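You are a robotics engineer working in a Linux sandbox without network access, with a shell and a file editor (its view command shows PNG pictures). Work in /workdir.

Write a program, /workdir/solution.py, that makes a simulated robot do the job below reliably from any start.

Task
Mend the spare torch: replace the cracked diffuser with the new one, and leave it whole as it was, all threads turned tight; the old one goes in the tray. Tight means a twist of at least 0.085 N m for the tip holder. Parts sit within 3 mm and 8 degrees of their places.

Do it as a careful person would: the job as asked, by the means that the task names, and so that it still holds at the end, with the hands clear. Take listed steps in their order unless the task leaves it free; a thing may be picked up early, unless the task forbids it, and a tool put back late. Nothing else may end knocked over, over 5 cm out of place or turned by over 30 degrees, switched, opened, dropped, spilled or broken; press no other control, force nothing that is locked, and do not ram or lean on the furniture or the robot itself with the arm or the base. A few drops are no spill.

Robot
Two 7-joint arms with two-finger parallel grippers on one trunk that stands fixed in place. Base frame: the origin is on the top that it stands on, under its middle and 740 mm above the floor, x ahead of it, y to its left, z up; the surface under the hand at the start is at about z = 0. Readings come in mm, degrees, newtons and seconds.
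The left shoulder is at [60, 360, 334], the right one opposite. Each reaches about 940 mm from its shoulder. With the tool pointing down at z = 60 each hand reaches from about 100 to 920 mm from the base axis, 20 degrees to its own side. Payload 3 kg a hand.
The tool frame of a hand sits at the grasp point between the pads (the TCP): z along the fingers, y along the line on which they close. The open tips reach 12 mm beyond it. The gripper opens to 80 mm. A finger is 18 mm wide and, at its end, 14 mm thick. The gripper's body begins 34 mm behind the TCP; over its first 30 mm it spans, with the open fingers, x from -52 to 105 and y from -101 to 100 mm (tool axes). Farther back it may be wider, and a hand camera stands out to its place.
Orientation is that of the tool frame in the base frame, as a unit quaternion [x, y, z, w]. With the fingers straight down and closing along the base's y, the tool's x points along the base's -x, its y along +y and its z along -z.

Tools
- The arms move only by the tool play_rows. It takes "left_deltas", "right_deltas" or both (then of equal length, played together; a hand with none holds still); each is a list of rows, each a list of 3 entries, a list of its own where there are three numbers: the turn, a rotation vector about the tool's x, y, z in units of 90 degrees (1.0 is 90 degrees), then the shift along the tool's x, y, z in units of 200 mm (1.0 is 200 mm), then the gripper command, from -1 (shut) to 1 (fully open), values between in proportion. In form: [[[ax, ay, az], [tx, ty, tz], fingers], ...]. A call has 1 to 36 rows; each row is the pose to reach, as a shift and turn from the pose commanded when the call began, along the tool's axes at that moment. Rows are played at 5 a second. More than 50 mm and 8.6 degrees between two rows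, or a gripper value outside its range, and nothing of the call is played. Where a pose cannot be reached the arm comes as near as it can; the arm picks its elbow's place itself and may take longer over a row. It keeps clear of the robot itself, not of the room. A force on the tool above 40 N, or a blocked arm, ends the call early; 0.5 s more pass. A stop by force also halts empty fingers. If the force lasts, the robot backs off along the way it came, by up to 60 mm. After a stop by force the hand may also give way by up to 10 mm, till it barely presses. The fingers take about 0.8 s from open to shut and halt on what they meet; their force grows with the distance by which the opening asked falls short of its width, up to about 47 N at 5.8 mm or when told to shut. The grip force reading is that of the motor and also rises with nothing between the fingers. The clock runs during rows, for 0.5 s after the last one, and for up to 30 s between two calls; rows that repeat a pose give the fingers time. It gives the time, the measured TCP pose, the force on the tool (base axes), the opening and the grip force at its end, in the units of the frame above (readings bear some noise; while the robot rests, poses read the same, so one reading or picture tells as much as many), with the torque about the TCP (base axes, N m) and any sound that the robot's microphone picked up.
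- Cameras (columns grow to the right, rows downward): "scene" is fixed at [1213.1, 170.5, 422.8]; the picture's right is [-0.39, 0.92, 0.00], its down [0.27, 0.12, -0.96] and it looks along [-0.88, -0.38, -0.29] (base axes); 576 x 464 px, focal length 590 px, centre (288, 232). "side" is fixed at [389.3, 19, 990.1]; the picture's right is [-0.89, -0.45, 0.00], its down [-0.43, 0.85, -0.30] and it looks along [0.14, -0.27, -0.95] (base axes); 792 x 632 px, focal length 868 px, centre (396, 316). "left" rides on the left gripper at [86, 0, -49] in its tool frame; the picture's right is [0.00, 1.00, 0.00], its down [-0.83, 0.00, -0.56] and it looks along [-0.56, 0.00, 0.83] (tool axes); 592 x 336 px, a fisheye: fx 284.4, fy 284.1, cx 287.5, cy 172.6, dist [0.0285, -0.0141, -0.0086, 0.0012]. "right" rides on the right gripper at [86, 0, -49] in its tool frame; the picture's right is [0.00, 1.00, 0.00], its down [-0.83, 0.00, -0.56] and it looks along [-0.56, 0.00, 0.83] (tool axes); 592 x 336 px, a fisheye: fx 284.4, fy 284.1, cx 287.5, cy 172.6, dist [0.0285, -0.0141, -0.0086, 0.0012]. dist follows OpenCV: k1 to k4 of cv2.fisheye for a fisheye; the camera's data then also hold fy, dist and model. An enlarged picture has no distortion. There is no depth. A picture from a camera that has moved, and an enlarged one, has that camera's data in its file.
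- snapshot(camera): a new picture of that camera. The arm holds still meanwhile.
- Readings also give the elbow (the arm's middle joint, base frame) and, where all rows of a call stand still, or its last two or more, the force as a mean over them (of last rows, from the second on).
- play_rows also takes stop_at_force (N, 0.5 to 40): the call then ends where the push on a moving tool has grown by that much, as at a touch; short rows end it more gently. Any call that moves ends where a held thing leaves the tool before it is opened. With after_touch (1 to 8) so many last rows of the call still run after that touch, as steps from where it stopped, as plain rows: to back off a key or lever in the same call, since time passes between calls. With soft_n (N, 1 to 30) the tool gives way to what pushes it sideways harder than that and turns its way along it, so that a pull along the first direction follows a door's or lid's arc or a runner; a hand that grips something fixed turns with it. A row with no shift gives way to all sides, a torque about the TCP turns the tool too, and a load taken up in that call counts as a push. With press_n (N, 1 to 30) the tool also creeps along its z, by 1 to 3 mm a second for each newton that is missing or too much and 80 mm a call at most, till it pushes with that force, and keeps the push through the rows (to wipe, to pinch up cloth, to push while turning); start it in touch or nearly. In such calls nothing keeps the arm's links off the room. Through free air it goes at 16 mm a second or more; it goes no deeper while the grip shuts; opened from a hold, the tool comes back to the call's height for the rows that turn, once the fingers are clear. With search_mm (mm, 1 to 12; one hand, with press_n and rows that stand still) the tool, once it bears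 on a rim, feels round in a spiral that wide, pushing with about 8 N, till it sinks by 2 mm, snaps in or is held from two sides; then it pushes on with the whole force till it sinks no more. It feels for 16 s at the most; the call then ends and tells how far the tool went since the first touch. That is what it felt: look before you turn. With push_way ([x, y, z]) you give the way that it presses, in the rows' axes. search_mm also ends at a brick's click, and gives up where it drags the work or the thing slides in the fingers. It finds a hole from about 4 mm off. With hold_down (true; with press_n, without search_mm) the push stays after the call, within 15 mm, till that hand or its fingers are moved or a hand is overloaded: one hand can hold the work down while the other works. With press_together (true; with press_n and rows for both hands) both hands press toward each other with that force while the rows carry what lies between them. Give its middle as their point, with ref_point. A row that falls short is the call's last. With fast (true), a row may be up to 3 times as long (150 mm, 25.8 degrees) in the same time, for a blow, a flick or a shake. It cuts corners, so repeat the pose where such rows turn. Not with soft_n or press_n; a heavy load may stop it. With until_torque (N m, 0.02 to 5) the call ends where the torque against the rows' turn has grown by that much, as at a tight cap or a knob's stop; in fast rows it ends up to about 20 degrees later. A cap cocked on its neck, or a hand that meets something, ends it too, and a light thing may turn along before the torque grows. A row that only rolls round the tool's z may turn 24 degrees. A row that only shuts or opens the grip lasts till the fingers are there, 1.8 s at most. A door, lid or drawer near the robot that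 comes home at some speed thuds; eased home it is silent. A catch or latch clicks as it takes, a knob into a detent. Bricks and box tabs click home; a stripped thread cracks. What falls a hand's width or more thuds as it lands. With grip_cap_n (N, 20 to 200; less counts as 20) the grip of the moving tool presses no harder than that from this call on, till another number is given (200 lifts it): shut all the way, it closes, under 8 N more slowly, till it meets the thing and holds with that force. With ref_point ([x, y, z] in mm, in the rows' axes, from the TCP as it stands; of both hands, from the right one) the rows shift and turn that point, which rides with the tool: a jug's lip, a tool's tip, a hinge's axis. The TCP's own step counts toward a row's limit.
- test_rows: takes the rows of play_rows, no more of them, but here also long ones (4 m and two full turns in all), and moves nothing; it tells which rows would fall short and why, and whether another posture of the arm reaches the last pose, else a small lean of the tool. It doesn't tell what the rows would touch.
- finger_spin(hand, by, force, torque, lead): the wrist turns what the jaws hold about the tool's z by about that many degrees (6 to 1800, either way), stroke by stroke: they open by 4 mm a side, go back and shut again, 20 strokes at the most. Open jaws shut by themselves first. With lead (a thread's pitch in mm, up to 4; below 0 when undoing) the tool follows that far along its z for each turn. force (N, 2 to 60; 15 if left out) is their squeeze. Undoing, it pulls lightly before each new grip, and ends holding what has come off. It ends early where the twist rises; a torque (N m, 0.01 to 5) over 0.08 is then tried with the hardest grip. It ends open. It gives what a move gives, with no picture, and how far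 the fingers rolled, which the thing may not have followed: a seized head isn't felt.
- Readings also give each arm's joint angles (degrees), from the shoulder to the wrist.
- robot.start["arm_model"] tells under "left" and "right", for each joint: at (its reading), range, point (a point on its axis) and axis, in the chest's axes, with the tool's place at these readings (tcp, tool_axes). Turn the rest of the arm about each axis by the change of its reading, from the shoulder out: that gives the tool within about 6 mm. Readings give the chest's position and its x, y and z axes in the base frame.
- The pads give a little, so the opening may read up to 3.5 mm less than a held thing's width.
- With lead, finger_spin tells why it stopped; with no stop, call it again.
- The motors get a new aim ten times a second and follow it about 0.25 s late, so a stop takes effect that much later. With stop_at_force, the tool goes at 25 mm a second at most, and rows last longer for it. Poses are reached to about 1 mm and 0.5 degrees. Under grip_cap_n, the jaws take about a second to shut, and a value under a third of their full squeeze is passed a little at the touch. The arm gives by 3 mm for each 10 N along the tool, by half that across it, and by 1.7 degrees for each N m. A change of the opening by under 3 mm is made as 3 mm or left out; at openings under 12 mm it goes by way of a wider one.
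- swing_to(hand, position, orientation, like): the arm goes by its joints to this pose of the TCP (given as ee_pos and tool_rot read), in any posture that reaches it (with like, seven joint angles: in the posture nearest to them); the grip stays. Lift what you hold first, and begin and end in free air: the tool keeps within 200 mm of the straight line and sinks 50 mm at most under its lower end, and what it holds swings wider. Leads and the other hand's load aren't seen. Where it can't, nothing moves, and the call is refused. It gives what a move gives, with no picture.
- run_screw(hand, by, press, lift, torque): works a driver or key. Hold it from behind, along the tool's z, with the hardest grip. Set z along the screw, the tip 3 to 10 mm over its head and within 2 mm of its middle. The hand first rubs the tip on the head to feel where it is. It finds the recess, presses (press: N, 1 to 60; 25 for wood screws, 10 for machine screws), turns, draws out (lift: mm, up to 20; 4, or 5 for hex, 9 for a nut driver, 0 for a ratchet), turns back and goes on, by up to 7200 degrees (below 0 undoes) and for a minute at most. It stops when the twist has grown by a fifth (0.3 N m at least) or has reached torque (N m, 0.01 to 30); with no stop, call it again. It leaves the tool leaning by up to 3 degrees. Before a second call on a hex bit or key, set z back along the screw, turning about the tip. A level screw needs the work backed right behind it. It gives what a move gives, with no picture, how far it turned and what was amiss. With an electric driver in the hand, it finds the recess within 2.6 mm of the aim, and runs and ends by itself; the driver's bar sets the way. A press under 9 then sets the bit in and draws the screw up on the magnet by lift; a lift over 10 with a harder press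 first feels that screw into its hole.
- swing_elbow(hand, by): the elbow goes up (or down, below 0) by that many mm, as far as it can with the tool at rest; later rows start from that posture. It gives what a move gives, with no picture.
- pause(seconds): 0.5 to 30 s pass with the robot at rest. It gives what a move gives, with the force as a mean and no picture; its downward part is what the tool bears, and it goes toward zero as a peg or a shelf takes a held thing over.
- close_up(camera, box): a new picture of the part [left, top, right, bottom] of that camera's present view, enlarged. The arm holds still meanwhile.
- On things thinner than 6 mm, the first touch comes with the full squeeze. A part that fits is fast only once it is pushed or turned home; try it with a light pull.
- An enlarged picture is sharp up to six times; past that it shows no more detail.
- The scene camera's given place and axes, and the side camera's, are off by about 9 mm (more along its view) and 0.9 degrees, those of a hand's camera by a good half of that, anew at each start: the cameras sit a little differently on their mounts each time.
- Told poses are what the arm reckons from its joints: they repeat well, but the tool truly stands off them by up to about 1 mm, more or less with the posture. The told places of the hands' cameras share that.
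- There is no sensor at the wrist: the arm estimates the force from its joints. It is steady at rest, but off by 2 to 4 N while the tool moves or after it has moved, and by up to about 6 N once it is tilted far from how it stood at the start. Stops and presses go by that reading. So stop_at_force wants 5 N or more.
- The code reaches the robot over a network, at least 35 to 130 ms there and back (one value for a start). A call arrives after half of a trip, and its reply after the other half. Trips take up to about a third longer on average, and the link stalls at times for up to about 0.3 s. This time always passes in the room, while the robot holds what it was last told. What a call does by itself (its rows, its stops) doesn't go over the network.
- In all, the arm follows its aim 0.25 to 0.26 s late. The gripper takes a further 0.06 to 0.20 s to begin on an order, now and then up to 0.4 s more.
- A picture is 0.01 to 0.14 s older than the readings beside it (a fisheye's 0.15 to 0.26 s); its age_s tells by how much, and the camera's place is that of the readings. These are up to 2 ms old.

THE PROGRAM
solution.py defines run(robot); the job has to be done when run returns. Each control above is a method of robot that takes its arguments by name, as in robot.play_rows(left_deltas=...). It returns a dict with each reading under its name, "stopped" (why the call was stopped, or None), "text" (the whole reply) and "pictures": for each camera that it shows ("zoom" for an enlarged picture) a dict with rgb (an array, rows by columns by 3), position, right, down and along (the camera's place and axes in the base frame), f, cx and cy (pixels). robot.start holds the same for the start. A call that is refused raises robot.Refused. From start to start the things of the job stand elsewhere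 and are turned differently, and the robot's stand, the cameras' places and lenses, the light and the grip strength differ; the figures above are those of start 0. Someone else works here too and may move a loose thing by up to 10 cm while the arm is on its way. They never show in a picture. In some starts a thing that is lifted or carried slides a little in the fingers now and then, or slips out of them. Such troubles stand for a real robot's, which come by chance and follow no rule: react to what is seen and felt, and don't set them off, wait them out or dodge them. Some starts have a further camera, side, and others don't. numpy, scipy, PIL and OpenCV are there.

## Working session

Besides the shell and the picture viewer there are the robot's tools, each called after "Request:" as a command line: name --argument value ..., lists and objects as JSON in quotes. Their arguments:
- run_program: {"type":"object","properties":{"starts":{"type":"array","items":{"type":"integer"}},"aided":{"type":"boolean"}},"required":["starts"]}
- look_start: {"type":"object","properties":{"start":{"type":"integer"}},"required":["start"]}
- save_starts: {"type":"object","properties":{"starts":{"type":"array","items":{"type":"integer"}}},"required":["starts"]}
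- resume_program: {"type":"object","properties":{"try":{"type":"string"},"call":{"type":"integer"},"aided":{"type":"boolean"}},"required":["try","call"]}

Start 0 reads:
t: 0.0
left_ee_pos: [481.9, 56.9, 392.4]
left_tool_rot: [0.0, 1.0, 0.0, 0.0]
left_wrist_force: [0.0, 0.0, 0.0]
left_wrist_torque: [0.0, 0.0, 0.0]
left_opening: 79.9
left_finger_force: 0.1
left_joint angles: [30.2, -7.1, 5.3, 117.7, 0.7, 69.3, 35.2]
left_elbow: [93.0, 332.0, 658.0]
right_ee_pos: [464.0, -357.1, 327.4]
right_tool_rot: [-0.001, 1.0, 0.0, 0.001]
right_wrist_force: [0.0, 0.0, 0.0]
right_wrist_torque: [0.0, 0.0, 0.0]
right_opening: 79.9
right_finger_force: 0.0
right_joint angles: [-0.9, -24.8, 1.3, 144.9, 0.6, 59.9, -0.2]
right_elbow: [1.9, -357.0, 655.1]
chest position: [0.1, -0.1, 334.0]
chest axes: [[1.0, 0.0, 0.0], [0.0, 1.0, 0.0], [0.0, 0.0, 1.0]]
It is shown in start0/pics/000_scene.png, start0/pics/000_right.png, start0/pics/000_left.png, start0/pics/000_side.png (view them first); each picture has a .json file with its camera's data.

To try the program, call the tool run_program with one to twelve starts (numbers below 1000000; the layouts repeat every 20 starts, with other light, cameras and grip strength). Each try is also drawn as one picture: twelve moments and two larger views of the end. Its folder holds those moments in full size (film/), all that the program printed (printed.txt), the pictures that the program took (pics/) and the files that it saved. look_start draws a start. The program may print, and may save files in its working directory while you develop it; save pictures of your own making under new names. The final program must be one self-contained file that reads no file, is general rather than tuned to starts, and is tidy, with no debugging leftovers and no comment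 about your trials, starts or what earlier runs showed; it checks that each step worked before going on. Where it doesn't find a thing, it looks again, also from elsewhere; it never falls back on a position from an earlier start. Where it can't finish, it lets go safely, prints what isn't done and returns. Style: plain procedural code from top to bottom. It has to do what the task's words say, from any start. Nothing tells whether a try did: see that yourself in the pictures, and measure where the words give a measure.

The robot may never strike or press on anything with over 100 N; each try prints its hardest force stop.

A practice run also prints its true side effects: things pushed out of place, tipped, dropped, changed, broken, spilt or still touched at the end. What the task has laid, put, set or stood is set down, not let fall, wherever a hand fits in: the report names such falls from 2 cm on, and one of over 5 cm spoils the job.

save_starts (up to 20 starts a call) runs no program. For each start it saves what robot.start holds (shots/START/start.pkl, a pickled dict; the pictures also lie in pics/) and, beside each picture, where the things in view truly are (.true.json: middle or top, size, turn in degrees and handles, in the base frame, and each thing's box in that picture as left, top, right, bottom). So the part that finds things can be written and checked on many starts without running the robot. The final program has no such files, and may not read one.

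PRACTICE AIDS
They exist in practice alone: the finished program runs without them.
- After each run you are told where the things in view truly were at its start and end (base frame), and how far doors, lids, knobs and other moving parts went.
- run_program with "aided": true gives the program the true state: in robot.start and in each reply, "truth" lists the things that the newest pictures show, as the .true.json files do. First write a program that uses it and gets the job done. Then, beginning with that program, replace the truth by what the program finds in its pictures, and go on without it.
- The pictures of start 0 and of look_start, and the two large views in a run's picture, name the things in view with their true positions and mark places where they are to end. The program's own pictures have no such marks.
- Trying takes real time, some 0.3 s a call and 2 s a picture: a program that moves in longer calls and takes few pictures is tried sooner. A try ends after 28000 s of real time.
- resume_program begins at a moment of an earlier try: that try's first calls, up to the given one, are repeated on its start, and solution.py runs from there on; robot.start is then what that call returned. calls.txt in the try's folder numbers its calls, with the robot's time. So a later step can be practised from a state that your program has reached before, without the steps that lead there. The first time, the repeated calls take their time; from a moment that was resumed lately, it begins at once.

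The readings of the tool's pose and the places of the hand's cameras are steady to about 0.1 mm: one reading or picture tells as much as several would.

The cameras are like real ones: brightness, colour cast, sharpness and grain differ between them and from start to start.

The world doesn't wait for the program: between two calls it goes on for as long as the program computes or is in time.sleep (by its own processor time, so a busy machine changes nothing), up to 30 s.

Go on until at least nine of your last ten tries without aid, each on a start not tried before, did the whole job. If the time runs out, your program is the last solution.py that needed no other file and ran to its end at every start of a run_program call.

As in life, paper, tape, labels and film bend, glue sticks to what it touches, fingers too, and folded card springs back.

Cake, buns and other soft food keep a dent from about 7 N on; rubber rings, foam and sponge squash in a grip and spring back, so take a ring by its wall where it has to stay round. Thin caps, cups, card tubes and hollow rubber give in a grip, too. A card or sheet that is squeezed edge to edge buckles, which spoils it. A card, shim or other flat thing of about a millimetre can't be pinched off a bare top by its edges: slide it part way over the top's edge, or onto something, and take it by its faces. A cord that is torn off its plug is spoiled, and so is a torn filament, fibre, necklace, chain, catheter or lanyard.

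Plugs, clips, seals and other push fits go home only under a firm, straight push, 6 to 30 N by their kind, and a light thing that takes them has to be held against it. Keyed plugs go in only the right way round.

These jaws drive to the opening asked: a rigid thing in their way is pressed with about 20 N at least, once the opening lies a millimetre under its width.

```bash
cd /workdir; ls -laR . | head -50; cat start0/pics/*.json; nproc; free -g; python3 -V
```

```text
.:
total 16
drwxr-xr-x  4 agent agent 4096 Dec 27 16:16 .
drwxr-xr-x 22 root  root  4096 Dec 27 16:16 ..
drwxr-xr-x  2 agent agent 4096 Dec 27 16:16 pics
drwxr-xr-x  3 agent agent 4096 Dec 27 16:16 start0

./pics:
total 8
drwxr-xr-x 2 agent agent 4096 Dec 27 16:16 .
drwxr-xr-x 4 agent agent 4096 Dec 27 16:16 ..

./start0:
total 12
drwxr-xr-x 3 agent agent 4096 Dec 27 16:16 .
drwxr-xr-x 4 agent agent 4096 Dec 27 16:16 ..
drwxr-xr-x 2 agent agent 4096 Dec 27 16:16 pics

./start0/pics:
total 1732
drwxr-xr-x 2 agent agent   4096 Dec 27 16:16 .
drwxr-xr-x 3 agent agent   4096 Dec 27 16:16 ..
-rw-r--r-- 1 agent agent    269 Jan  1  1970 000_left.json
-rw-r--r-- 1 agent agent 309416 Jan  1  1970 000_left.png
-rw-r--r-- 1 agent agent    268 Jan  1  1970 000_right.json
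-rw-r--r-- 1 agent agent 252071 Jan  1  1970 000_right.png
-rw-r--r-- 1 agent agent    195 Jan  1  1970 000_scene.json
-rw-r--r-- 1 agent agent 392669 Jan  1  1970 000_scene.png
-rw-r--r-- 1 agent agent    195 Jan  1  1970 000_side.json
-rw-r--r-- 1 agent agent 789562 Jan  1  1970 000_side.png
{"position": [395.6, 56.3, 441.0], "right": [-0.0006, 1.0, 0.0009], "down": [0.8276, -0.0001, 0.5613], "along": [0.5613, 0.0011, -0.8276], "f": 284.4, "cx": 287.5, "cy": 172.6, "fy": 284.1, "dist": [0.0285, -0.0141, -0.0086, 0.0012], "model": "fisheye", "age_s": 0.243}{"position": [377.5, -357.5, 375.7], "right": [-0.0024, 1.0, 0.0004], "down": [0.8271, 0.0019, 0.562], "along": [0.562, 0.0017, -0.8271], "f": 284.4, "cx": 287.5, "cy": 172.6, "fy": 284.1, "dist": [0.0285, -0.0141, -0.0086, 0.0012], "model": "fisheye", "age_s": 0.201}{"position": [1213.1, 170.5, 422.8], "right": [-0.3936, 0.9193, 0.0], "down": [0.2692, 0.1153, -0.9562], "along": [-0.879, -0.3763, -0.2929], "f": 590.1, "cx": 288.0, "cy": 232.0, "age_s": 0.022}{"position": [389.3, 19.0, 990.1], "right": [-0.8906, -0.4547, 0.0], "down": [-0.4332, 0.8485, -0.3041], "along": [0.1383, -0.2708, -0.9526], "f": 868.2, "cx": 396.0, "cy": 316.0, "age_s": 0.038}2
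               total        used        free      shared  buff/cache   available
Mem:               3           0           3           0           0           3
Swap:              0           0           0
Python 3.13.15
```

View /workdir/start0/pics/000_scene.png

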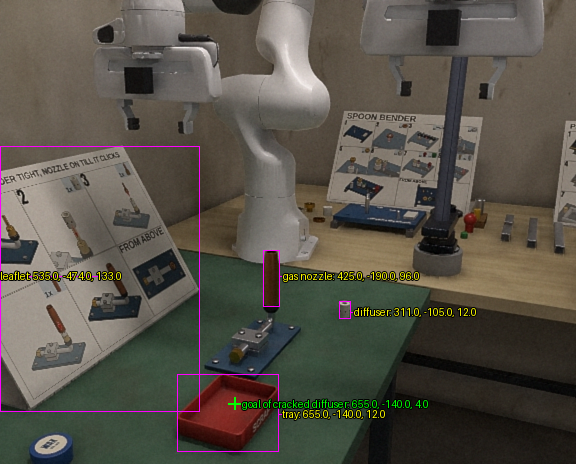

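View /workdir/start0/pics/000_side.png

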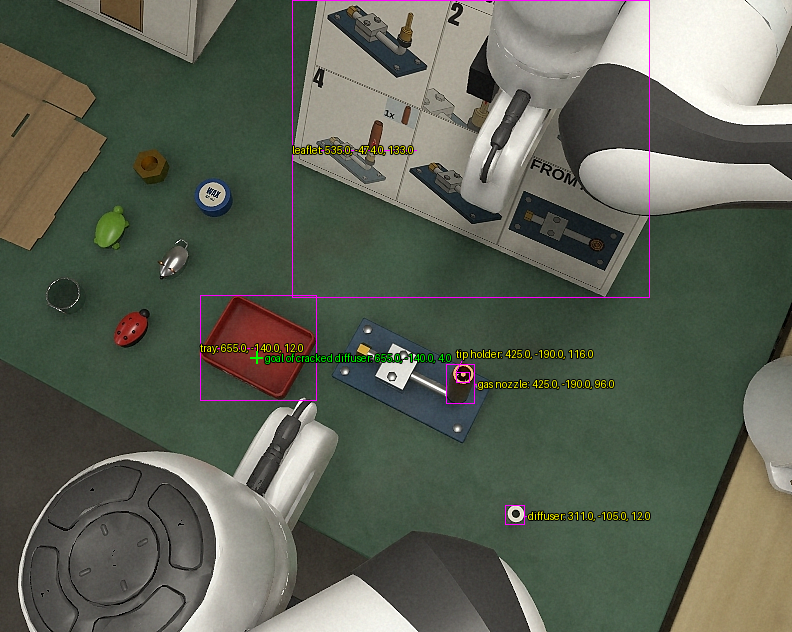

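View /workdir/start0/pics/000_right.png

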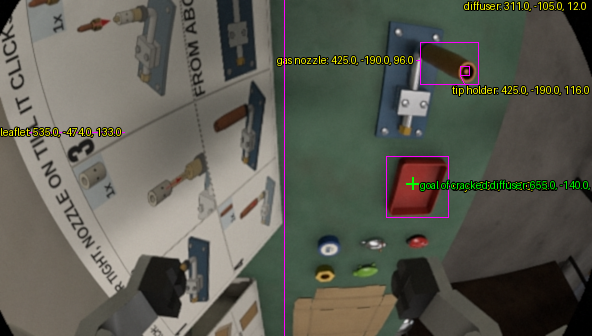

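View /workdir/start0/pics/000_left.png

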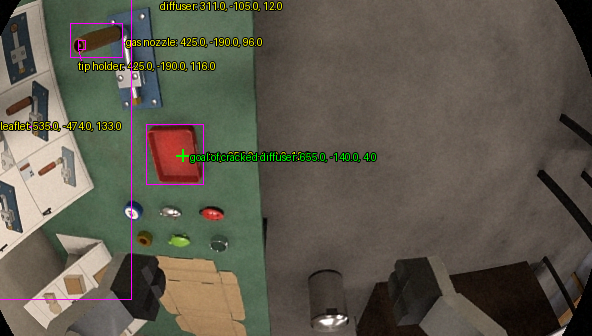

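Request:
save_starts --starts '[0,1,2,3,4,5,6,7,8,9,10,11,12,13,14,15,16,17,18,19]'

```text
shots/0: start.pkl, pics/000_scene.true.json, pics/000_right.true.json, pics/000_left.true.json, pics/000_side.true.json
shots/1: start.pkl, pics/000_scene.true.json, pics/000_right.true.json, pics/000_left.true.json, pics/000_side.true.json
shots/2: start.pkl, pics/000_scene.true.json, pics/000_right.true.json, pics/000_left.true.json, pics/000_side.true.json
shots/3: start.pkl, pics/000_scene.true.json, pics/000_right.true.json, pics/000_left.true.json, pics/000_side.true.json
shots/4: start.pkl, pics/000_scene.true.json, pics/000_right.true.json, pics/000_left.true.json, pics/000_side.true.json
shots/5: start.pkl, pics/000_scene.true.json, pics/000_right.true.json, pics/000_left.true.json, pics/000_side.true.json
shots/6: start.pkl, pics/000_scene.true.json, pics/000_right.true.json, pics/000_left.true.json, pics/000_side.true.json
shots/7: start.pkl, pics/000_scene.true.json, pics/000_right.true.json, pics/000_left.true.json, pics/000_side.true.json
shots/8: start.pkl, pics/000_scene.true.json, pics/000_right.true.json, pics/000_left.true.json, pics/000_side.true.json
shots/9: start.pkl, pics/000_scene.true.json, pics/000_right.true.json, pics/000_left.true.json, pics/000_side.true.json
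shots/10: start.pkl, pics/000_scene.true.json, pics/000_right.true.json, pics/000_left.true.json, pics/000_side.true.json
shots/11: start.pkl, pics/000_scene.true.json, pics/000_right.true.json, pics/000_left.true.json, pics/000_side.true.json
shots/12: start.pkl, pics/000_scene.true.json, pics/000_right.true.json, pics/000_left.true.json, pics/000_side.true.json
shots/13: start.pkl, pics/000_scene.true.json, pics/000_right.true.json, pics/000_left.true.json, pics/000_side.true.json
shots/14: start.pkl, pics/000_scene.true.json, pics/000_right.true.json, pics/000_left.true.json, pics/000_side.true.json
shots/15: start.pkl, pics/000_scene.true.json, pics/000_right.true.json, pics/000_left.true.json, pics/000_side.true.json
shots/16: start.pkl, pics/000_scene.true.json, pics/000_right.true.json, pics/000_left.true.json, pics/000_side.true.json
shots/17: start.pkl, pics/000_scene.true.json, pics/000_right.true.json, pics/000_left.true.json, pics/000_side.true.json
shots/18: start.pkl, pics/000_scene.true.json, pics/000_right.true.json, pics/000_left.true.json, pics/000_side.true.json
shots/19: start.pkl, pics/000_scene.true.json, pics/000_right.true.json, pics/000_left.true.json, pics/000_side.true.json
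```

```bash
cd /workdir; ls shots/0 shots/0/pics; for f in shots/0/pics/*.true.json; do echo $f; cat $f; echo; done; python3 -c "
import pickle
s=pickle.load(open('shots/0/start.pkl','rb'))
for k,v in s.items():
    if k=='pictures':
        for c,p in v.items(): print(c,{a:(b if a!='rgb' else b.shape) for a,b in p.items()})
    else: print(k,v)
"
```

```text
shots/0:
pics
start.pkl

shots/0/pics:
000_left.json
000_left.png
000_left.true.json
000_right.json
000_right.png
000_right.true.json
000_scene.json
000_scene.png
000_scene.true.json
000_side.json
000_side.png
000_side.true.json
shots/0/pics/000_left.true.json
{"time_s": 0.0, "things": [{"name": "diffuser", "centre": [311.0, -105.0, 12.0], "size": [18.0, 18.0, 24.0], "yaw": 180.0, "tilt": 0, "foot_top_z": [0.0, 24.0], "box": [160, -60, 183, -41]}, {"name": "tip holder", "centre": [425.0, -190.0, 116.0], "size": [14.0, 16.0, 40.0], "yaw": -180.0, "tilt": 0, "foot_top_z": [96.0, 136.0], "box": [78, 40, 85, 49]}, {"name": "gas nozzle", "centre": [425.0, -190.0, 96.0], "size": [25.0, 25.0, 84.0], "yaw": -180.0, "tilt": 0, "foot_top_z": [54.0, 138.0], "box": [70, 23, 122, 57]}, {"name": "scrap tray", "top": [655.0, -140.0, 4.0], "size": [104.0, 79.0], "yaw": -180.0}, {"name": "leaflet", "centre": [535.0, -474.0, 133.0], "size": [420.0, 193.0, 265.0], "yaw": -178.0, "tilt": 0, "foot_top_z": [0.0, 265.0], "box": [-27, -48, 131, 299]}, {"name": "tray", "centre": [655.0, -140.0, 12.0], "size": [110.0, 85.0, 24.0], "yaw": -180.0, "tilt": 0, "foot_top_z": [0.0, 24.0], "box": [146, 124, 203, 184]}]}
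shots/0/pics/000_right.true.json
{"time_s": 0.0, "things": [{"name": "diffuser", "centre": [311.0, -105.0, 12.0], "size": [18.0, 18.0, 24.0], "yaw": 180.0, "tilt": 0, "foot_top_z": [0.0, 24.0], "box": [464, -33, 492, -9]}, {"name": "tip holder", "centre": [425.0, -190.0, 116.0], "size": [14.0, 16.0, 40.0], "yaw": -180.0, "tilt": 0, "foot_top_z": [96.0, 136.0], "box": [460, 66, 469, 75]}, {"name": "gas nozzle", "centre": [425.0, -190.0, 96.0], "size": [25.0, 25.0, 84.0], "yaw": -180.0, "tilt": 0, "foot_top_z": [54.0, 138.0], "box": [420, 42, 478, 84]}, {"name": "scrap tray", "top": [655.0, -140.0, 4.0], "size": [104.0, 79.0], "yaw": -180.0}, {"name": "leaflet", "centre": [535.0, -474.0, 133.0], "size": [420.0, 193.0, 265.0], "yaw": -178.0, "tilt": 0, "foot_top_z": [0.0, 265.0], "box": [-20, -107, 284, 367]}, {"name": "tray", "centre": [655.0, -140.0, 12.0], "size": [110.0, 85.0, 24.0], "yaw": -180.0, "tilt": 0, "foot_top_z": [0.0, 24.0], "box": [386, 156, 448, 217]}]}
shots/0/pics/000_scene.true.json
{"time_s": 0.0, "things": [{"name": "diffuser", "centre": [311.0, -105.0, 12.0], "size": [18.0, 18.0, 24.0], "yaw": 180.0, "tilt": 0, "foot_top_z": [0.0, 24.0], "box": [339, 301, 350, 318]}, {"name": "tip holder", "centre": [425.0, -190.0, 116.0], "size": [14.0, 16.0, 40.0], "yaw": -180.0, "tilt": 0, "foot_top_z": [96.0, 136.0]}, {"name": "gas nozzle", "centre": [425.0, -190.0, 96.0], "size": [25.0, 25.0, 84.0], "yaw": -180.0, "tilt": 0, "foot_top_z": [54.0, 138.0], "box": [263, 250, 279, 306]}, {"name": "scrap tray", "top": [655.0, -140.0, 4.0], "size": [104.0, 79.0], "yaw": -180.0}, {"name": "leaflet", "centre": [535.0, -474.0, 133.0], "size": [420.0, 193.0, 265.0], "yaw": -178.0, "tilt": 0, "foot_top_z": [0.0, 265.0], "box": [0, 146, 199, 411]}, {"name": "tray", "centre":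 [655.0, -140.0, 12.0], "size": [110.0, 85.0, 24.0], "yaw": -180.0, "tilt": 0, "foot_top_z": [0.0, 24.0], "box": [177, 374, 278, 451]}]}
shots/0/pics/000_side.true.json
{"time_s": 0.0, "things": [{"name": "diffuser", "centre": [311.0, -105.0, 12.0], "size": [18.0, 18.0, 24.0], "yaw": 180.0, "tilt": 0, "foot_top_z": [0.0, 24.0], "box": [505, 505, 524, 524]}, {"name": "tip holder", "centre": [425.0, -190.0, 116.0], "size": [14.0, 16.0, 40.0], "yaw": -180.0, "tilt": 0, "foot_top_z": [96.0, 136.0], "box": [456, 372, 469, 382]}, {"name": "gas nozzle", "centre": [425.0, -190.0, 96.0], "size": [25.0, 25.0, 84.0], "yaw": -180.0, "tilt": 0, "foot_top_z": [54.0, 138.0], "box": [446, 364, 474, 403]}, {"name": "scrap tray", "top": [655.0, -140.0, 4.0], "size": [104.0, 79.0], "yaw": -180.0}, {"name": "leaflet", "centre": [535.0, -474.0, 133.0], "size": [420.0, 193.0, 265.0], "yaw": -178.0, "tilt": 0, "foot_top_z": [0.0, 265.0], "box": [292, 0, 649, 297]}, {"name": "tray", "centre": [655.0, -140.0, 12.0], "size": [110.0, 85.0, 24.0], "yaw": -180.0, "tilt": 0, "foot_top_z": [0.0, 24.0], "box": [200, 295, 316, 400]}]}
stopped None
text t: 0.0
left_ee_pos: [481.9, 56.9, 392.4]
left_tool_rot: [0.0, 1.0, 0.0, 0.0]
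left_wrist_force: [0.0, 0.0, 0.0]
left_wrist_torque: [0.0, 0.0, 0.0]
left_opening: 79.9
left_finger_force: 0.1
left_joint angles: [30.2, -7.1, 5.3, 117.7, 0.7, 69.3, 35.2]
left_elbow: [93.0, 332.0, 658.0]
right_ee_pos: [464.0, -357.1, 327.4]
right_tool_rot: [-0.001, 1.0, 0.0, 0.001]
right_wrist_force: [0.0, 0.0, 0.0]
right_wrist_torque: [0.0, 0.0, 0.0]
right_opening: 79.9
right_finger_force: 0.0
right_joint angles: [-0.9, -24.8, 1.3, 144.9, 0.6, 59.9, -0.2]
right_elbow: [1.9, -357.0, 655.1]
chest position: [0.1, -0.1, 334.0]
chest axes: [[1.0, 0.0, 0.0], [0.0, 1.0, 0.0], [0.0, 0.0, 1.0]]
t 0.0
left_ee_pos [481.9, 56.9, 392.4]
left_tool_rot [0.0, 1.0, 0.0, 0.0]
left_wrist_force [0.0, 0.0, 0.0]
left_wrist_torque [0.0, 0.0, 0.0]
left_opening 79.9
left_finger_force 0.1
left_joint angles [30.2, -7.1, 5.3, 117.7, 0.7, 69.3, 35.2]
left_elbow [93.0, 332.0, 658.0]
right_ee_pos [464.0, -357.1, 327.4]
right_tool_rot [-0.001, 1.0, 0.0, 0.001]
right_wrist_force [0.0, 0.0, 0.0]
right_wrist_torque [0.0, 0.0, 0.0]
right_opening 79.9
right_finger_force 0.0
right_joint angles [-0.9, -24.8, 1.3, 144.9, 0.6, 59.9, -0.2]
right_elbow [1.9, -357.0, 655.1]
chest position [0.1, -0.1, 334.0]
chest axes [[1.0, 0.0, 0.0], [0.0, 1.0, 0.0], [0.0, 0.0, 1.0]]
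scene {'position': array([1213.1,  170.5,  422.8]), 'right': array([-0.3936,  0.9193,  0.    ]), 'down': array([ 0.2692,  0.1153, -0.9562]), 'along': array([-0.879 , -0.3763, -0.2929]), 'f': 590.1, 'cx': 288.0, 'cy': 232.0, 'age_s': 0.022, 'rgb': (464, 576, 3)}
right {'position': array([ 377.5, -357.5,  375.7]), 'right': array([-2.4e-03,  1.0e+00,  4.0e-04]), 'down': array([0.8271, 0.0019, 0.562 ]), 'along': array([ 0.562 ,  0.0017, -0.8271]), 'f': 284.4, 'cx': 287.5, 'cy': 172.6, 'fy': 284.1, 'dist': array([ 0.0285, -0.0141, -0.0086,  0.0012]), 'model': 'fisheye', 'age_s': 0.201, 'rgb': (336, 592, 3)}
left {'position': array([395.6,  56.3, 441. ]), 'right': array([-6.e-04,  1.e+00,  9.e-04]), 'down': array([ 8.276e-01, -1.000e-04,  5.613e-01]), 'along': array([ 0.5613,  0.0011, -0.8276]), 'f': 284.4, 'cx': 287.5, 'cy': 172.6, 'fy': 284.1, 'dist': array([ 0.0285, -0.0141, -0.0086,  0.0012]), 'model': 'fisheye', 'age_s': 0.243, 'rgb': (336, 592, 3)}
side {'position': array([389.3,  19. , 990.1]), 'right': array([-0.8906, -0.4547,  0.    ]), 'down': array([-0.4332,  0.8485, -0.3041]), 'along': array([ 0.1383, -0.2708, -0.9526]), 'f': 868.2, 'cx': 396.0, 'cy': 316.0, 'age_s': 0.038, 'rgb': (632, 792, 3)}
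arm_model {'left': {'at': [30.21, -7.09, 5.25, 117.72, 0.69, 69.33, 35.17], 'range': [[-164.0, 164.0], [-99.0, 99.0], [-164.0, 164.0], [6.0, 174.0], [-164.0, 164.0], [-33.0, 179.0], [-209.0, 119.0]], 'point': [[60.0, 360.0, 0.0], [60.0, 360.0, 0.0], [26.3, 379.6, 313.6], [93.0, 332.1, 323.8], [409.9, 107.5, 265.5], [409.9, 107.5, 265.5], [481.8, 56.8, 158.5]], 'axis': [[0.0, 0.0, -1.0], [0.5032, 0.8642, 0.0], [0.1066, -0.0621, -0.9924], [0.5795, 0.8149, 0.0113], [-0.7648, 0.5391, 0.3528], [0.5761, 0.8174, 0.0], [-0.0002, 0.0001, 1.0]], 'slides': [False, False, False, False, False, False, False], 'tcp': [481.8, 56.8, 58.5], 'tool_axes': [[-1.0, 0.0001, -0.0002], [0.0001, 1.0, -0.0001], [0.0002, -0.0001, -1.0]]}, 'right': {'at': [-0.94, -24.84, 1.3, 144.92, 0.6, 59.86, -0.15], 'range': [[-164.0, 164.0], [-99.0, 99.0], [-164.0, 164.0], [6.0, 174.0], [-164.0, 164.0], [-33.0, 179.0], [-209.0, 119.0]], 'point': [[60.0, -360.0, 0.0], [60.0, -360.0, 0.0], [-72.7, -357.8, 286.8], [2.1, -357.2, 321.4], [375.8, -356.8, 200.4], [375.8, -356.8, 200.4], [463.9, -356.9, 93.5]], 'axis': [[0.0, 0.0, 1.0], [0.0163, 0.9999, 0.0], [-0.4201, 0.0069, 0.9075], [-0.0042, 0.9999, -0.0095], [0.8653, -0.0011, -0.5012], [0.001, 1.0, -0.0004], [0.001, -0.0004, -1.0]], 'slides': [False, False, False, False, False, False, False], 'tcp': [464.0, -356.9, -6.5], 'tool_axes': [[-1.0, -0.0016, -0.001], [-0.0016, 1.0, -0.0004], [0.001, -0.0004, -1.0]]}}
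```

```bash
cd /workdir; python3 -c "
import pickle,json,glob
import numpy as np
for i in range(20):
    s=pickle.load(open(f'shots/{i}/start.pkl','rb'))
    th={}
    for f in glob.glob(f'shots/{i}/pics/*.true.json'):
        for t in json.load(open(f))['things']:
            th[t['name']]=t
    print(i,list(s['pictures']),'L',s['left_ee_pos'],'R',s['right_ee_pos'],s['chest position'], s['chest axes'][0], s['right_tool_rot'])
    print('   scene',s['pictures']['scene']['position'], s['pictures']['scene']['f'], 'side', s['pictures'].get('side',{}).get('position'))
    for n,t in th.items():
        print('     ',n,t.get('centre',t.get('top')),t['size'],t['yaw'],t.get('tilt'))
"
python3 -c "
from PIL import Image
for cam,w,h in (('scene',576,464),):
  for k in range(2):
    im=Image.new('RGB',(w*4,h*3))
    for i in range(10):
        im.paste(Image.open(f'/workdir/shots/{i+10*k}/pics/000_{cam}.png'),((i%4)*w,(i//4)*h))
    im.save(f'/tmp/{cam}{k}.png')
"
```

```text
0 ['scene', 'right', 'left', 'side'] L [481.9, 56.9, 392.4] R [464.0, -357.1, 327.4] [0.1, -0.1, 334.0] [1.0, 0.0, 0.0] [-0.001, 1.0, 0.0, 0.001]
   scene [1213.1  170.5  422.8] 590.1 side [389.3  19.  990.1]
      diffuser [311.0, -105.0, 12.0] [18.0, 18.0, 24.0] 180.0 0
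      tip holder [425.0, -190.0, 116.0] [14.0, 16.0, 40.0] -180.0 0
      gas nozzle [425.0, -190.0, 96.0] [25.0, 25.0, 84.0] -180.0 0
      scrap tray [655.0, -140.0, 4.0] [104.0, 79.0] -180.0 None
      leaflet [535.0, -474.0, 133.0] [420.0, 193.0, 265.0] -178.0 0
      tray [655.0, -140.0, 12.0] [110.0, 85.0, 24.0] -180.0 0
1 ['scene', 'right', 'left', 'side'] L [567.7, 125.6, 416.3] R [543.6, -315.5, 411.4] [-0.0, -0.1, 334.0] [1.0, 0.0, 0.0] [0.0, 1.0, 0.0, 0.0]
   scene [996.5 439.6 524.5] 578.4 side [232.6 -59.8 939.3]
      diffuser [292.0, -87.0, 12.0] [18.0, 18.0, 24.0] -5.0 0
      tip holder [425.0, -90.0, 116.0] [14.0, 16.0, 40.0] -180.0 0
      gas nozzle [425.0, -90.0, 96.0] [25.0, 25.0, 84.0] -180.0 0
      scrap tray [655.0, -40.0, 4.0] [104.0, 79.0] -180.0 None
      leaflet [495.0, -313.0, 133.0] [420.0, 193.0, 265.0] 179.0 0
2 ['scene', 'right', 'left', 'side'] L [673.9, 148.4, 345.0] R [542.5, -268.9, 330.6] [-0.2, 0.1, 334.2] [1.0, 0.0004, 0.0] [-0.001, 1.0, 0.0, 0.0]
   scene [1109.5  485.8  343.6] 637.4 side [ 333.   121.6 1007.4]
      diffuser [374.0, -25.0, 12.0] [18.0, 18.0, 24.0] -115.0 0
      tip holder [425.0, -90.0, 116.0] [14.0, 16.0, 40.0] -180.0 0
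      gas nozzle [425.0, -90.0, 96.0] [25.0, 25.0, 84.0] -180.0 0
      scrap tray [655.0, -40.0, 4.0] [104.0, 79.0] -180.0 None
      leaflet [421.0, -370.0, 133.0] [420.0, 193.0, 265.0] -175.0 0
      ladybird [799.0, 7.0, 10.0] [53.0, 30.0, 19.0] -100.0 0
      tray [655.0, -40.0, 12.0] [110.0, 85.0, 24.0] -180.0 0
      wax tin [800.0, -180.0, 10.0] [44.0, 44.0, 19.0] -180.0 0
      napkin ring [890.0, 12.0, 10.0] [40.0, 42.0, 20.0] -180.0 0
      mouse [802.0, -89.0, 11.0] [58.0, 31.0, 21.0] -95.0 0
3 ['scene', 'right', 'left', 'side'] L [649.0, 157.2, 334.8] R [455.2, -291.1, 380.5] [0.1, -0.0, 334.1] [1.0, 0.0004, 0.0] [0.0, 1.0, 0.0, 0.0]
   scene [1152.2  410.5  475.5] 637.4 side [815.5  87.  950.8]
      diffuser [509.0, -228.0, 12.0] [18.0, 18.0, 24.0] 17.0 0
      tip holder [425.0, -40.0, 116.0] [14.0, 16.0, 40.0] -180.0 0
      gas nozzle [425.0, -40.0, 96.0] [25.0, 25.0, 84.0] -180.0 0
      scrap tray [655.0, 10.0, 4.0] [104.0, 79.0] -180.0 None
      leaflet [511.0, -379.0, 133.0] [420.0, 193.0, 265.0] 175.0 0
      tray [655.0, 10.0, 12.0] [110.0, 85.0, 24.0] -180.0 0
      ladybird [799.0, 57.0, 10.0] [53.0, 30.0, 19.0] -100.0 0
      mouse [802.0, -39.0, 11.0] [58.0, 31.0, 21.0] -95.0 0
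      napkin ring [890.0, 62.0, 10.0] [40.0, 42.0, 20.0] -180.0 0
4 ['scene', 'right', 'left', 'side'] L [592.2, 181.2, 348.4] R [494.6, -280.1, 330.4] [-0.2, 0.1, 334.0] [1.0, 0.0004, 0.0] [-0.001, 1.0, 0.0, 0.0]
   scene [1240.1  272.9  390.2] 606.6 side [779.3  63.8 949.4]
      diffuser [435.0, -167.0, 12.0] [18.0, 18.0, 24.0] -71.0 0
      tip holder [425.0, -90.0, 116.0] [14.0, 16.0, 40.0] -180.0 0
      gas nozzle [425.0, -90.0, 96.0] [25.0, 25.0, 84.0] -180.0 0
      scrap tray [655.0, -40.0, 4.0] [104.0, 79.0] -180.0 None
      leaflet [522.0, -354.0, 133.0] [420.0, 193.0, 265.0] 163.0 0
      tray [655.0, -40.0, 12.0] [110.0, 85.0, 24.0] -180.0 0
      ladybird [799.0, 7.0, 10.0] [53.0, 30.0, 19.0] -100.0 0
5 ['scene', 'right', 'left', 'side'] L [625.5, 154.2, 388.4] R [492.1, -321.2, 342.3] [-0.1, -0.2, 334.0] [1.0, 0.0004, 0.0] [-0.001, 1.0, 0.0, 0.0]
   scene [1348.   531.4  601.8] 637.4 side [ 574.2 -210.1  955.6]
      diffuser [394.0, 12.0, 12.0] [18.0, 18.0, 24.0] -121.0 0
      tip holder [425.0, -90.0, 116.0] [14.0, 16.0, 40.0] -180.0 0
      gas nozzle [425.0, -90.0, 96.0] [25.0, 25.0, 84.0] -180.0 0
      scrap tray [655.0, -40.0, 4.0] [104.0, 79.0] -180.0 None
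      leaflet [358.0, -260.0, 133.0] [420.0, 193.0, 265.0] 177.0 0
      tray [655.0, -40.0, 12.0] [110.0, 85.0, 24.0] -180.0 0
      ladybird [799.0, 7.0, 10.0] [53.0, 30.0, 19.0] -100.0 0
6 ['scene', 'right', 'left', 'side'] L [565.9, 213.8, 381.8] R [543.0, -348.7, 379.2] [0.0, 0.1, 333.9] [1.0, 0.0004, 0.0] [0.0, 1.0, 0.0, -0.001]
   scene [1215.9  169.2  520.4] 527.7 side [ 593.9  136.  1015.8]
      diffuser [392.0, 81.0, 12.0] [18.0, 18.0, 24.0] -175.0 0
      tip holder [425.0, -90.0, 116.0] [14.0, 16.0, 40.0] -180.0 0
      gas nozzle [425.0, -90.0, 96.0] [25.0, 25.0, 84.0] -180.0 0
      scrap tray [655.0, -40.0, 4.0] [104.0, 79.0] -180.0 None
      leaflet [387.0, -353.0, 133.0] [420.0, 193.0, 265.0] 177.0 0
7 ['scene', 'right', 'left', 'side'] L [635.5, 163.2, 399.4] R [516.3, -316.2, 319.1] [-0.0, -0.1, 334.0] [1.0, 0.0004, 0.0] [0.0, 1.0, 0.0, 0.0]
   scene [1644.5  176.8  458.7] 637.4 side [665.8 160.7 983.2]
      diffuser [365.0, -138.0, 12.0] [18.0, 18.0, 24.0] 124.0 0
      tip holder [425.0, -90.0, 116.0] [14.0, 16.0, 40.0] -180.0 0
      gas nozzle [425.0, -90.0, 96.0] [25.0, 25.0, 84.0] -180.0 0
      scrap tray [655.0, -40.0, 4.0] [104.0, 79.0] -180.0 None
      leaflet [579.0, -413.0, 133.0] [420.0, 193.0, 265.0] 180.0 0
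      tray [655.0, -40.0, 12.0] [110.0, 85.0, 24.0] -180.0 0
      wax tin [800.0, -180.0, 10.0] [44.0, 44.0, 19.0] -180.0 0
8 ['scene', 'right', 'left', 'side'] L [547.5, 160.2, 333.6] R [581.8, -246.2, 316.2] [-0.1, 0.0, 334.2] [1.0, 0.0, 0.0] [0.001, 1.0, 0.001, -0.001]
   scene [1234.8  210.5  495.9] 574.9 side [574.  152.2 985.1]
      diffuser [436.0, 35.0, 12.0] [18.0, 18.0, 24.0] 149.0 0
      tip holder [425.0, -40.0, 116.0] [14.0, 16.0, 40.0] -180.0 0
      gas nozzle [425.0, -40.0, 96.0] [25.0, 25.0, 84.0] -180.0 0
      scrap tray [655.0, 10.0, 4.0] [104.0, 79.0] -180.0 None
      leaflet [483.0, -330.0, 133.0] [420.0, 193.0, 265.0] 168.0 0
      tray [655.0, 10.0, 12.0] [110.0, 85.0, 24.0] -180.0 0
      wax tin [800.0, -130.0, 10.0] [44.0, 44.0, 19.0] 180.0 0
      ladybird [799.0, 56.0, 10.0] [53.0, 30.0, 19.0] -100.0 0
      mouse [802.0, -39.0, 11.0] [58.0, 31.0, 21.0] -95.0 0
      candleholder [890.0, -130.0, 10.0] [36.0, 42.0, 20.0] -170.0 0
9 ['scene', 'right', 'left', 'side'] L [494.1, 206.8, 343.6] R [531.2, -206.2, 317.7] [-0.0, 0.1, 333.8] [1.0, 0.0004, 0.0] [-0.001, 1.0, 0.0, -0.001]
   scene [ 500.5  -51.9 1044.7] 637.4 side [896.1 618.4 716.5]
      diffuser [474.0, 109.0, 12.0] [18.0, 18.0, 24.0] -81.0 0
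      tip holder [475.0, -40.0, 116.0] [14.0, 16.0, 40.0] -180.0 0
      gas nozzle [475.0, -40.0, 96.0] [25.0, 25.0, 84.0] -180.0 0
      scrap tray [705.0, 10.0, 4.0] [104.0, 79.0] -180.0 None
      leaflet [418.0, -243.0, 133.0] [420.0, 193.0, 265.0] -167.0 0
      tray [705.0, 10.0, 12.0] [110.0, 85.0, 24.0] -180.0 0
10 ['scene', 'right', 'left', 'side'] L [558.6, 163.8, 388.8] R [470.8, -270.2, 379.0] [-0.0, -0.1, 334.1] [1.0, 0.0, 0.0] [0.001, 1.0, -0.001, 0.001]
   scene [-123.8  227.7  486.4] 595.4 side [ 657.6 -154.1  981.4]
      diffuser [423.0, 55.0, 12.0] [18.0, 18.0, 24.0] 114.0 0
      tip holder [475.0, -40.0, 116.0] [14.0, 16.0, 40.0] -180.0 0
      gas nozzle [475.0, -40.0, 96.0] [25.0, 25.0, 84.0] -180.0 0
      scrap tray [705.0, 10.0, 4.0] [104.0, 79.0] -180.0 None
      leaflet [584.0, -229.0, 133.0] [420.0, 193.0, 265.0] -179.0 0
      tray [705.0, 10.0, 12.0] [110.0, 85.0, 24.0] -180.0 0
11 ['scene', 'right', 'left', 'side'] L [565.9, 168.6, 389.8] R [607.0, -250.5, 366.1] [0.1, -0.0, 333.8] [1.0, 0.0, 0.0] [0.0, 1.0, 0.0, 0.0]
   scene [1228.9  137.8  431.6] 544.0 side [387.1  59.4 987.2]
      diffuser [351.0, 44.0, 12.0] [18.0, 18.0, 24.0] 172.0 0
      tip holder [425.0, -40.0, 116.0] [14.0, 16.0, 40.0] -180.0 0
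      gas nozzle [425.0, -40.0, 96.0] [25.0, 25.0, 84.0] -180.0 0
      scrap tray [655.0, 10.0, 4.0] [104.0, 79.0] -180.0 None
      leaflet [408.0, -290.0, 133.0] [420.0, 193.0, 265.0] 172.0 0
      wax tin [800.0, -130.0, 10.0] [44.0, 44.0, 19.0] 180.0 0
      tray [655.0, 10.0, 12.0] [110.0, 85.0, 24.0] -180.0 0
12 ['scene', 'right', 'left', 'side'] L [508.3, 127.5, 414.6] R [541.2, -360.8, 341.2] [-0.1, -0.0, 334.0] [1.0, 0.0004, 0.0] [0.0, 1.0, 0.001, 0.0]
   scene [1176.7  289.4  362. ] 577.5 side [726.2 118.3 920.5]
      diffuser [465.0, -208.0, 12.0] [18.0, 18.0, 24.0] -171.0 0
      tip holder [425.0, -90.0, 116.0] [14.0, 16.0, 40.0] -180.0 0
      gas nozzle [425.0, -90.0, 96.0] [25.0, 25.0, 84.0] -180.0 0
      scrap tray [655.0, -40.0, 4.0] [104.0, 79.0] -180.0 None
      leaflet [513.0, -363.0, 133.0] [420.0, 193.0, 265.0] -177.0 0
13 ['scene', 'right', 'left', 'side'] L [493.0, 150.4, 388.0] R [553.3, -366.3, 346.8] [-0.0, -0.2, 333.8] [1.0, 0.0, 0.0] [0.0, 1.0, 0.0, -0.001]
   scene [1248.6  147.5  372.7] 522.9 side [679.8 204.6 959.9]
      diffuser [442.0, 57.0, 12.0] [18.0, 18.0, 24.0] 10.0 0
      tip holder [425.0, -90.0, 116.0] [14.0, 16.0, 40.0] -180.0 0
      gas nozzle [425.0, -90.0, 96.0] [25.0, 25.0, 84.0] -180.0 0
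      scrap tray [655.0, -40.0, 4.0] [104.0, 79.0] -180.0 None
      leaflet [381.0, -322.0, 133.0] [420.0, 193.0, 265.0] 169.0 0
14 ['scene', 'right', 'left', 'side'] L [670.7, 180.9, 410.8] R [563.7, -338.0, 318.5] [-0.1, -0.1, 334.2] [1.0, 0.0, 0.0] [0.0, 1.0, 0.0, 0.0]
   scene [1339.4  689.6  509.5] 637.4 side [ 273.7   52.1 1002.8]
      diffuser [338.0, -78.0, 12.0] [18.0, 18.0, 24.0] -106.0 0
      tip holder [425.0, -90.0, 116.0] [14.0, 16.0, 40.0] -180.0 0
      gas nozzle [425.0, -90.0, 96.0] [25.0, 25.0, 84.0] -180.0 0
      scrap tray [655.0, -40.0, 4.0] [104.0, 79.0] -180.0 None
      leaflet [463.0, -426.0, 133.0] [420.0, 193.0, 265.0] -168.0 0
      wax tin [800.0, -180.0, 10.0] [44.0, 44.0, 19.0] 180.0 0
      tray [655.0, -40.0, 12.0] [110.0, 85.0, 24.0] -180.0 0
15 ['scene', 'right', 'left', 'side'] L [480.3, 70.6, 412.3] R [482.8, -331.2, 418.8] [0.1, -0.1, 333.9] [1.0, 0.0, 0.0] [0.0, 1.0, 0.0, 0.0]
   scene [-162.3  227.   328.3] 569.2 side [ 422.4 -158.1  965.1]
      diffuser [340.0, -126.0, 12.0] [18.0, 18.0, 24.0] 117.0 0
      tip holder [425.0, -140.0, 116.0] [14.0, 16.0, 40.0] -180.0 0
      gas nozzle [425.0, -140.0, 96.0] [25.0, 25.0, 84.0] -180.0 0
      scrap tray [655.0, -90.0, 4.0] [104.0, 79.0] -180.0 None
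      leaflet [521.0, -346.0, 133.0] [420.0, 193.0, 265.0] -178.0 0
16 ['scene', 'right', 'left', 'side'] L [573.7, 112.2, 399.7] R [528.3, -298.8, 401.3] [0.0, -0.1, 333.9] [1.0, 0.0, 0.0] [0.0, 1.0, 0.0, -0.001]
   scene [-265.5  151.2  510. ] 597.8 side [ 325.8   45.5 1023.6]
      diffuser [373.0, -150.0, 12.0] [18.0, 18.0, 24.0] 174.0 0
      tip holder [425.0, -90.0, 116.0] [14.0, 16.0, 40.0] -180.0 0
      gas nozzle [425.0, -90.0, 96.0] [25.0, 25.0, 84.0] -180.0 0
      scrap tray [655.0, -40.0, 4.0] [104.0, 79.0] -180.0 None
      leaflet [413.0, -384.0, 133.0] [420.0, 193.0, 265.0] -170.0 0
      tray [655.0, -40.0, 12.0] [110.0, 85.0, 24.0] -180.0 0
17 ['scene', 'right', 'left', 'side'] L [509.5, 169.0, 411.0] R [522.3, -267.0, 362.1] [-0.1, 0.0, 333.9] [1.0, 0.0, 0.0] [0.001, 1.0, 0.0, 0.001]
   scene [1093.3  442.7  425.8] 588.5 side [560.   71.2 999. ]
      diffuser [270.0, -4.0, 12.0] [18.0, 18.0, 24.0] -123.0 0
      tip holder [425.0, -90.0, 116.0] [14.0, 16.0, 40.0] -180.0 0
      gas nozzle [425.0, -90.0, 96.0] [25.0, 25.0, 84.0] -180.0 0
      scrap tray [655.0, -40.0, 4.0] [104.0, 79.0] -180.0 None
      leaflet [411.0, -342.0, 133.0] [420.0, 193.0, 265.0] 175.0 0
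      tray [655.0, -40.0, 12.0] [110.0, 85.0, 24.0] -180.0 0
18 ['scene', 'right', 'left', 'side'] L [569.6, 35.9, 317.4] R [413.0, -390.5, 368.6] [0.1, -0.1, 334.0] [1.0, 0.0004, 0.0] [0.0, 1.0, 0.0, 0.0]
   scene [1246.3  287.3  383.1] 637.4 side [ 706.5  -58.2 1049.6]
      diffuser [585.0, -30.0, 12.0] [18.0, 18.0, 24.0] 171.0 0
      tip holder [425.0, -190.0, 116.0] [14.0, 16.0, 40.0] -180.0 0
      gas nozzle [425.0, -190.0, 96.0] [25.0, 25.0, 84.0] -180.0 0
      scrap tray [655.0, -140.0, 4.0] [104.0, 79.0] -180.0 None
      leaflet [444.0, -506.0, 133.0] [420.0, 193.0, 265.0] -176.0 0
      tray [655.0, -140.0, 12.0] [110.0, 85.0, 24.0] -180.0 0
      ladybird [799.0, -93.0, 10.0] [53.0, 30.0, 19.0] -100.0 0
      mouse [802.0, -189.0, 11.0] [58.0, 31.0, 21.0] -95.0 0
19 ['scene', 'right', 'left', 'side'] L [562.2, 169.3, 338.0] R [622.8, -315.0, 333.9] [0.0, -0.0, 334.0] [1.0, 0.0004, 0.0] [0.0, 1.0, 0.0, 0.0]
   scene [1165.8  298.5  529.9] 542.2 side [ 610.5 -195.7  979.7]
      diffuser [304.0, -95.0, 12.0] [18.0, 18.0, 24.0] -133.0 0
      tip holder [475.0, -40.0, 116.0] [14.0, 16.0, 40.0] -180.0 0
      gas nozzle [475.0, -40.0, 96.0] [25.0, 25.0, 84.0] -180.0 0
      scrap tray [705.0, 10.0, 4.0] [104.0, 79.0] -180.0 None
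      leaflet [569.0, -282.0, 133.0] [420.0, 193.0, 265.0] 178.0 0
      tray [705.0, 10.0, 12.0] [110.0, 85.0, 24.0] -180.0 0
      wax tin [850.0, -130.0, 10.0] [44.0, 44.0, 19.0] -180.0 0
```

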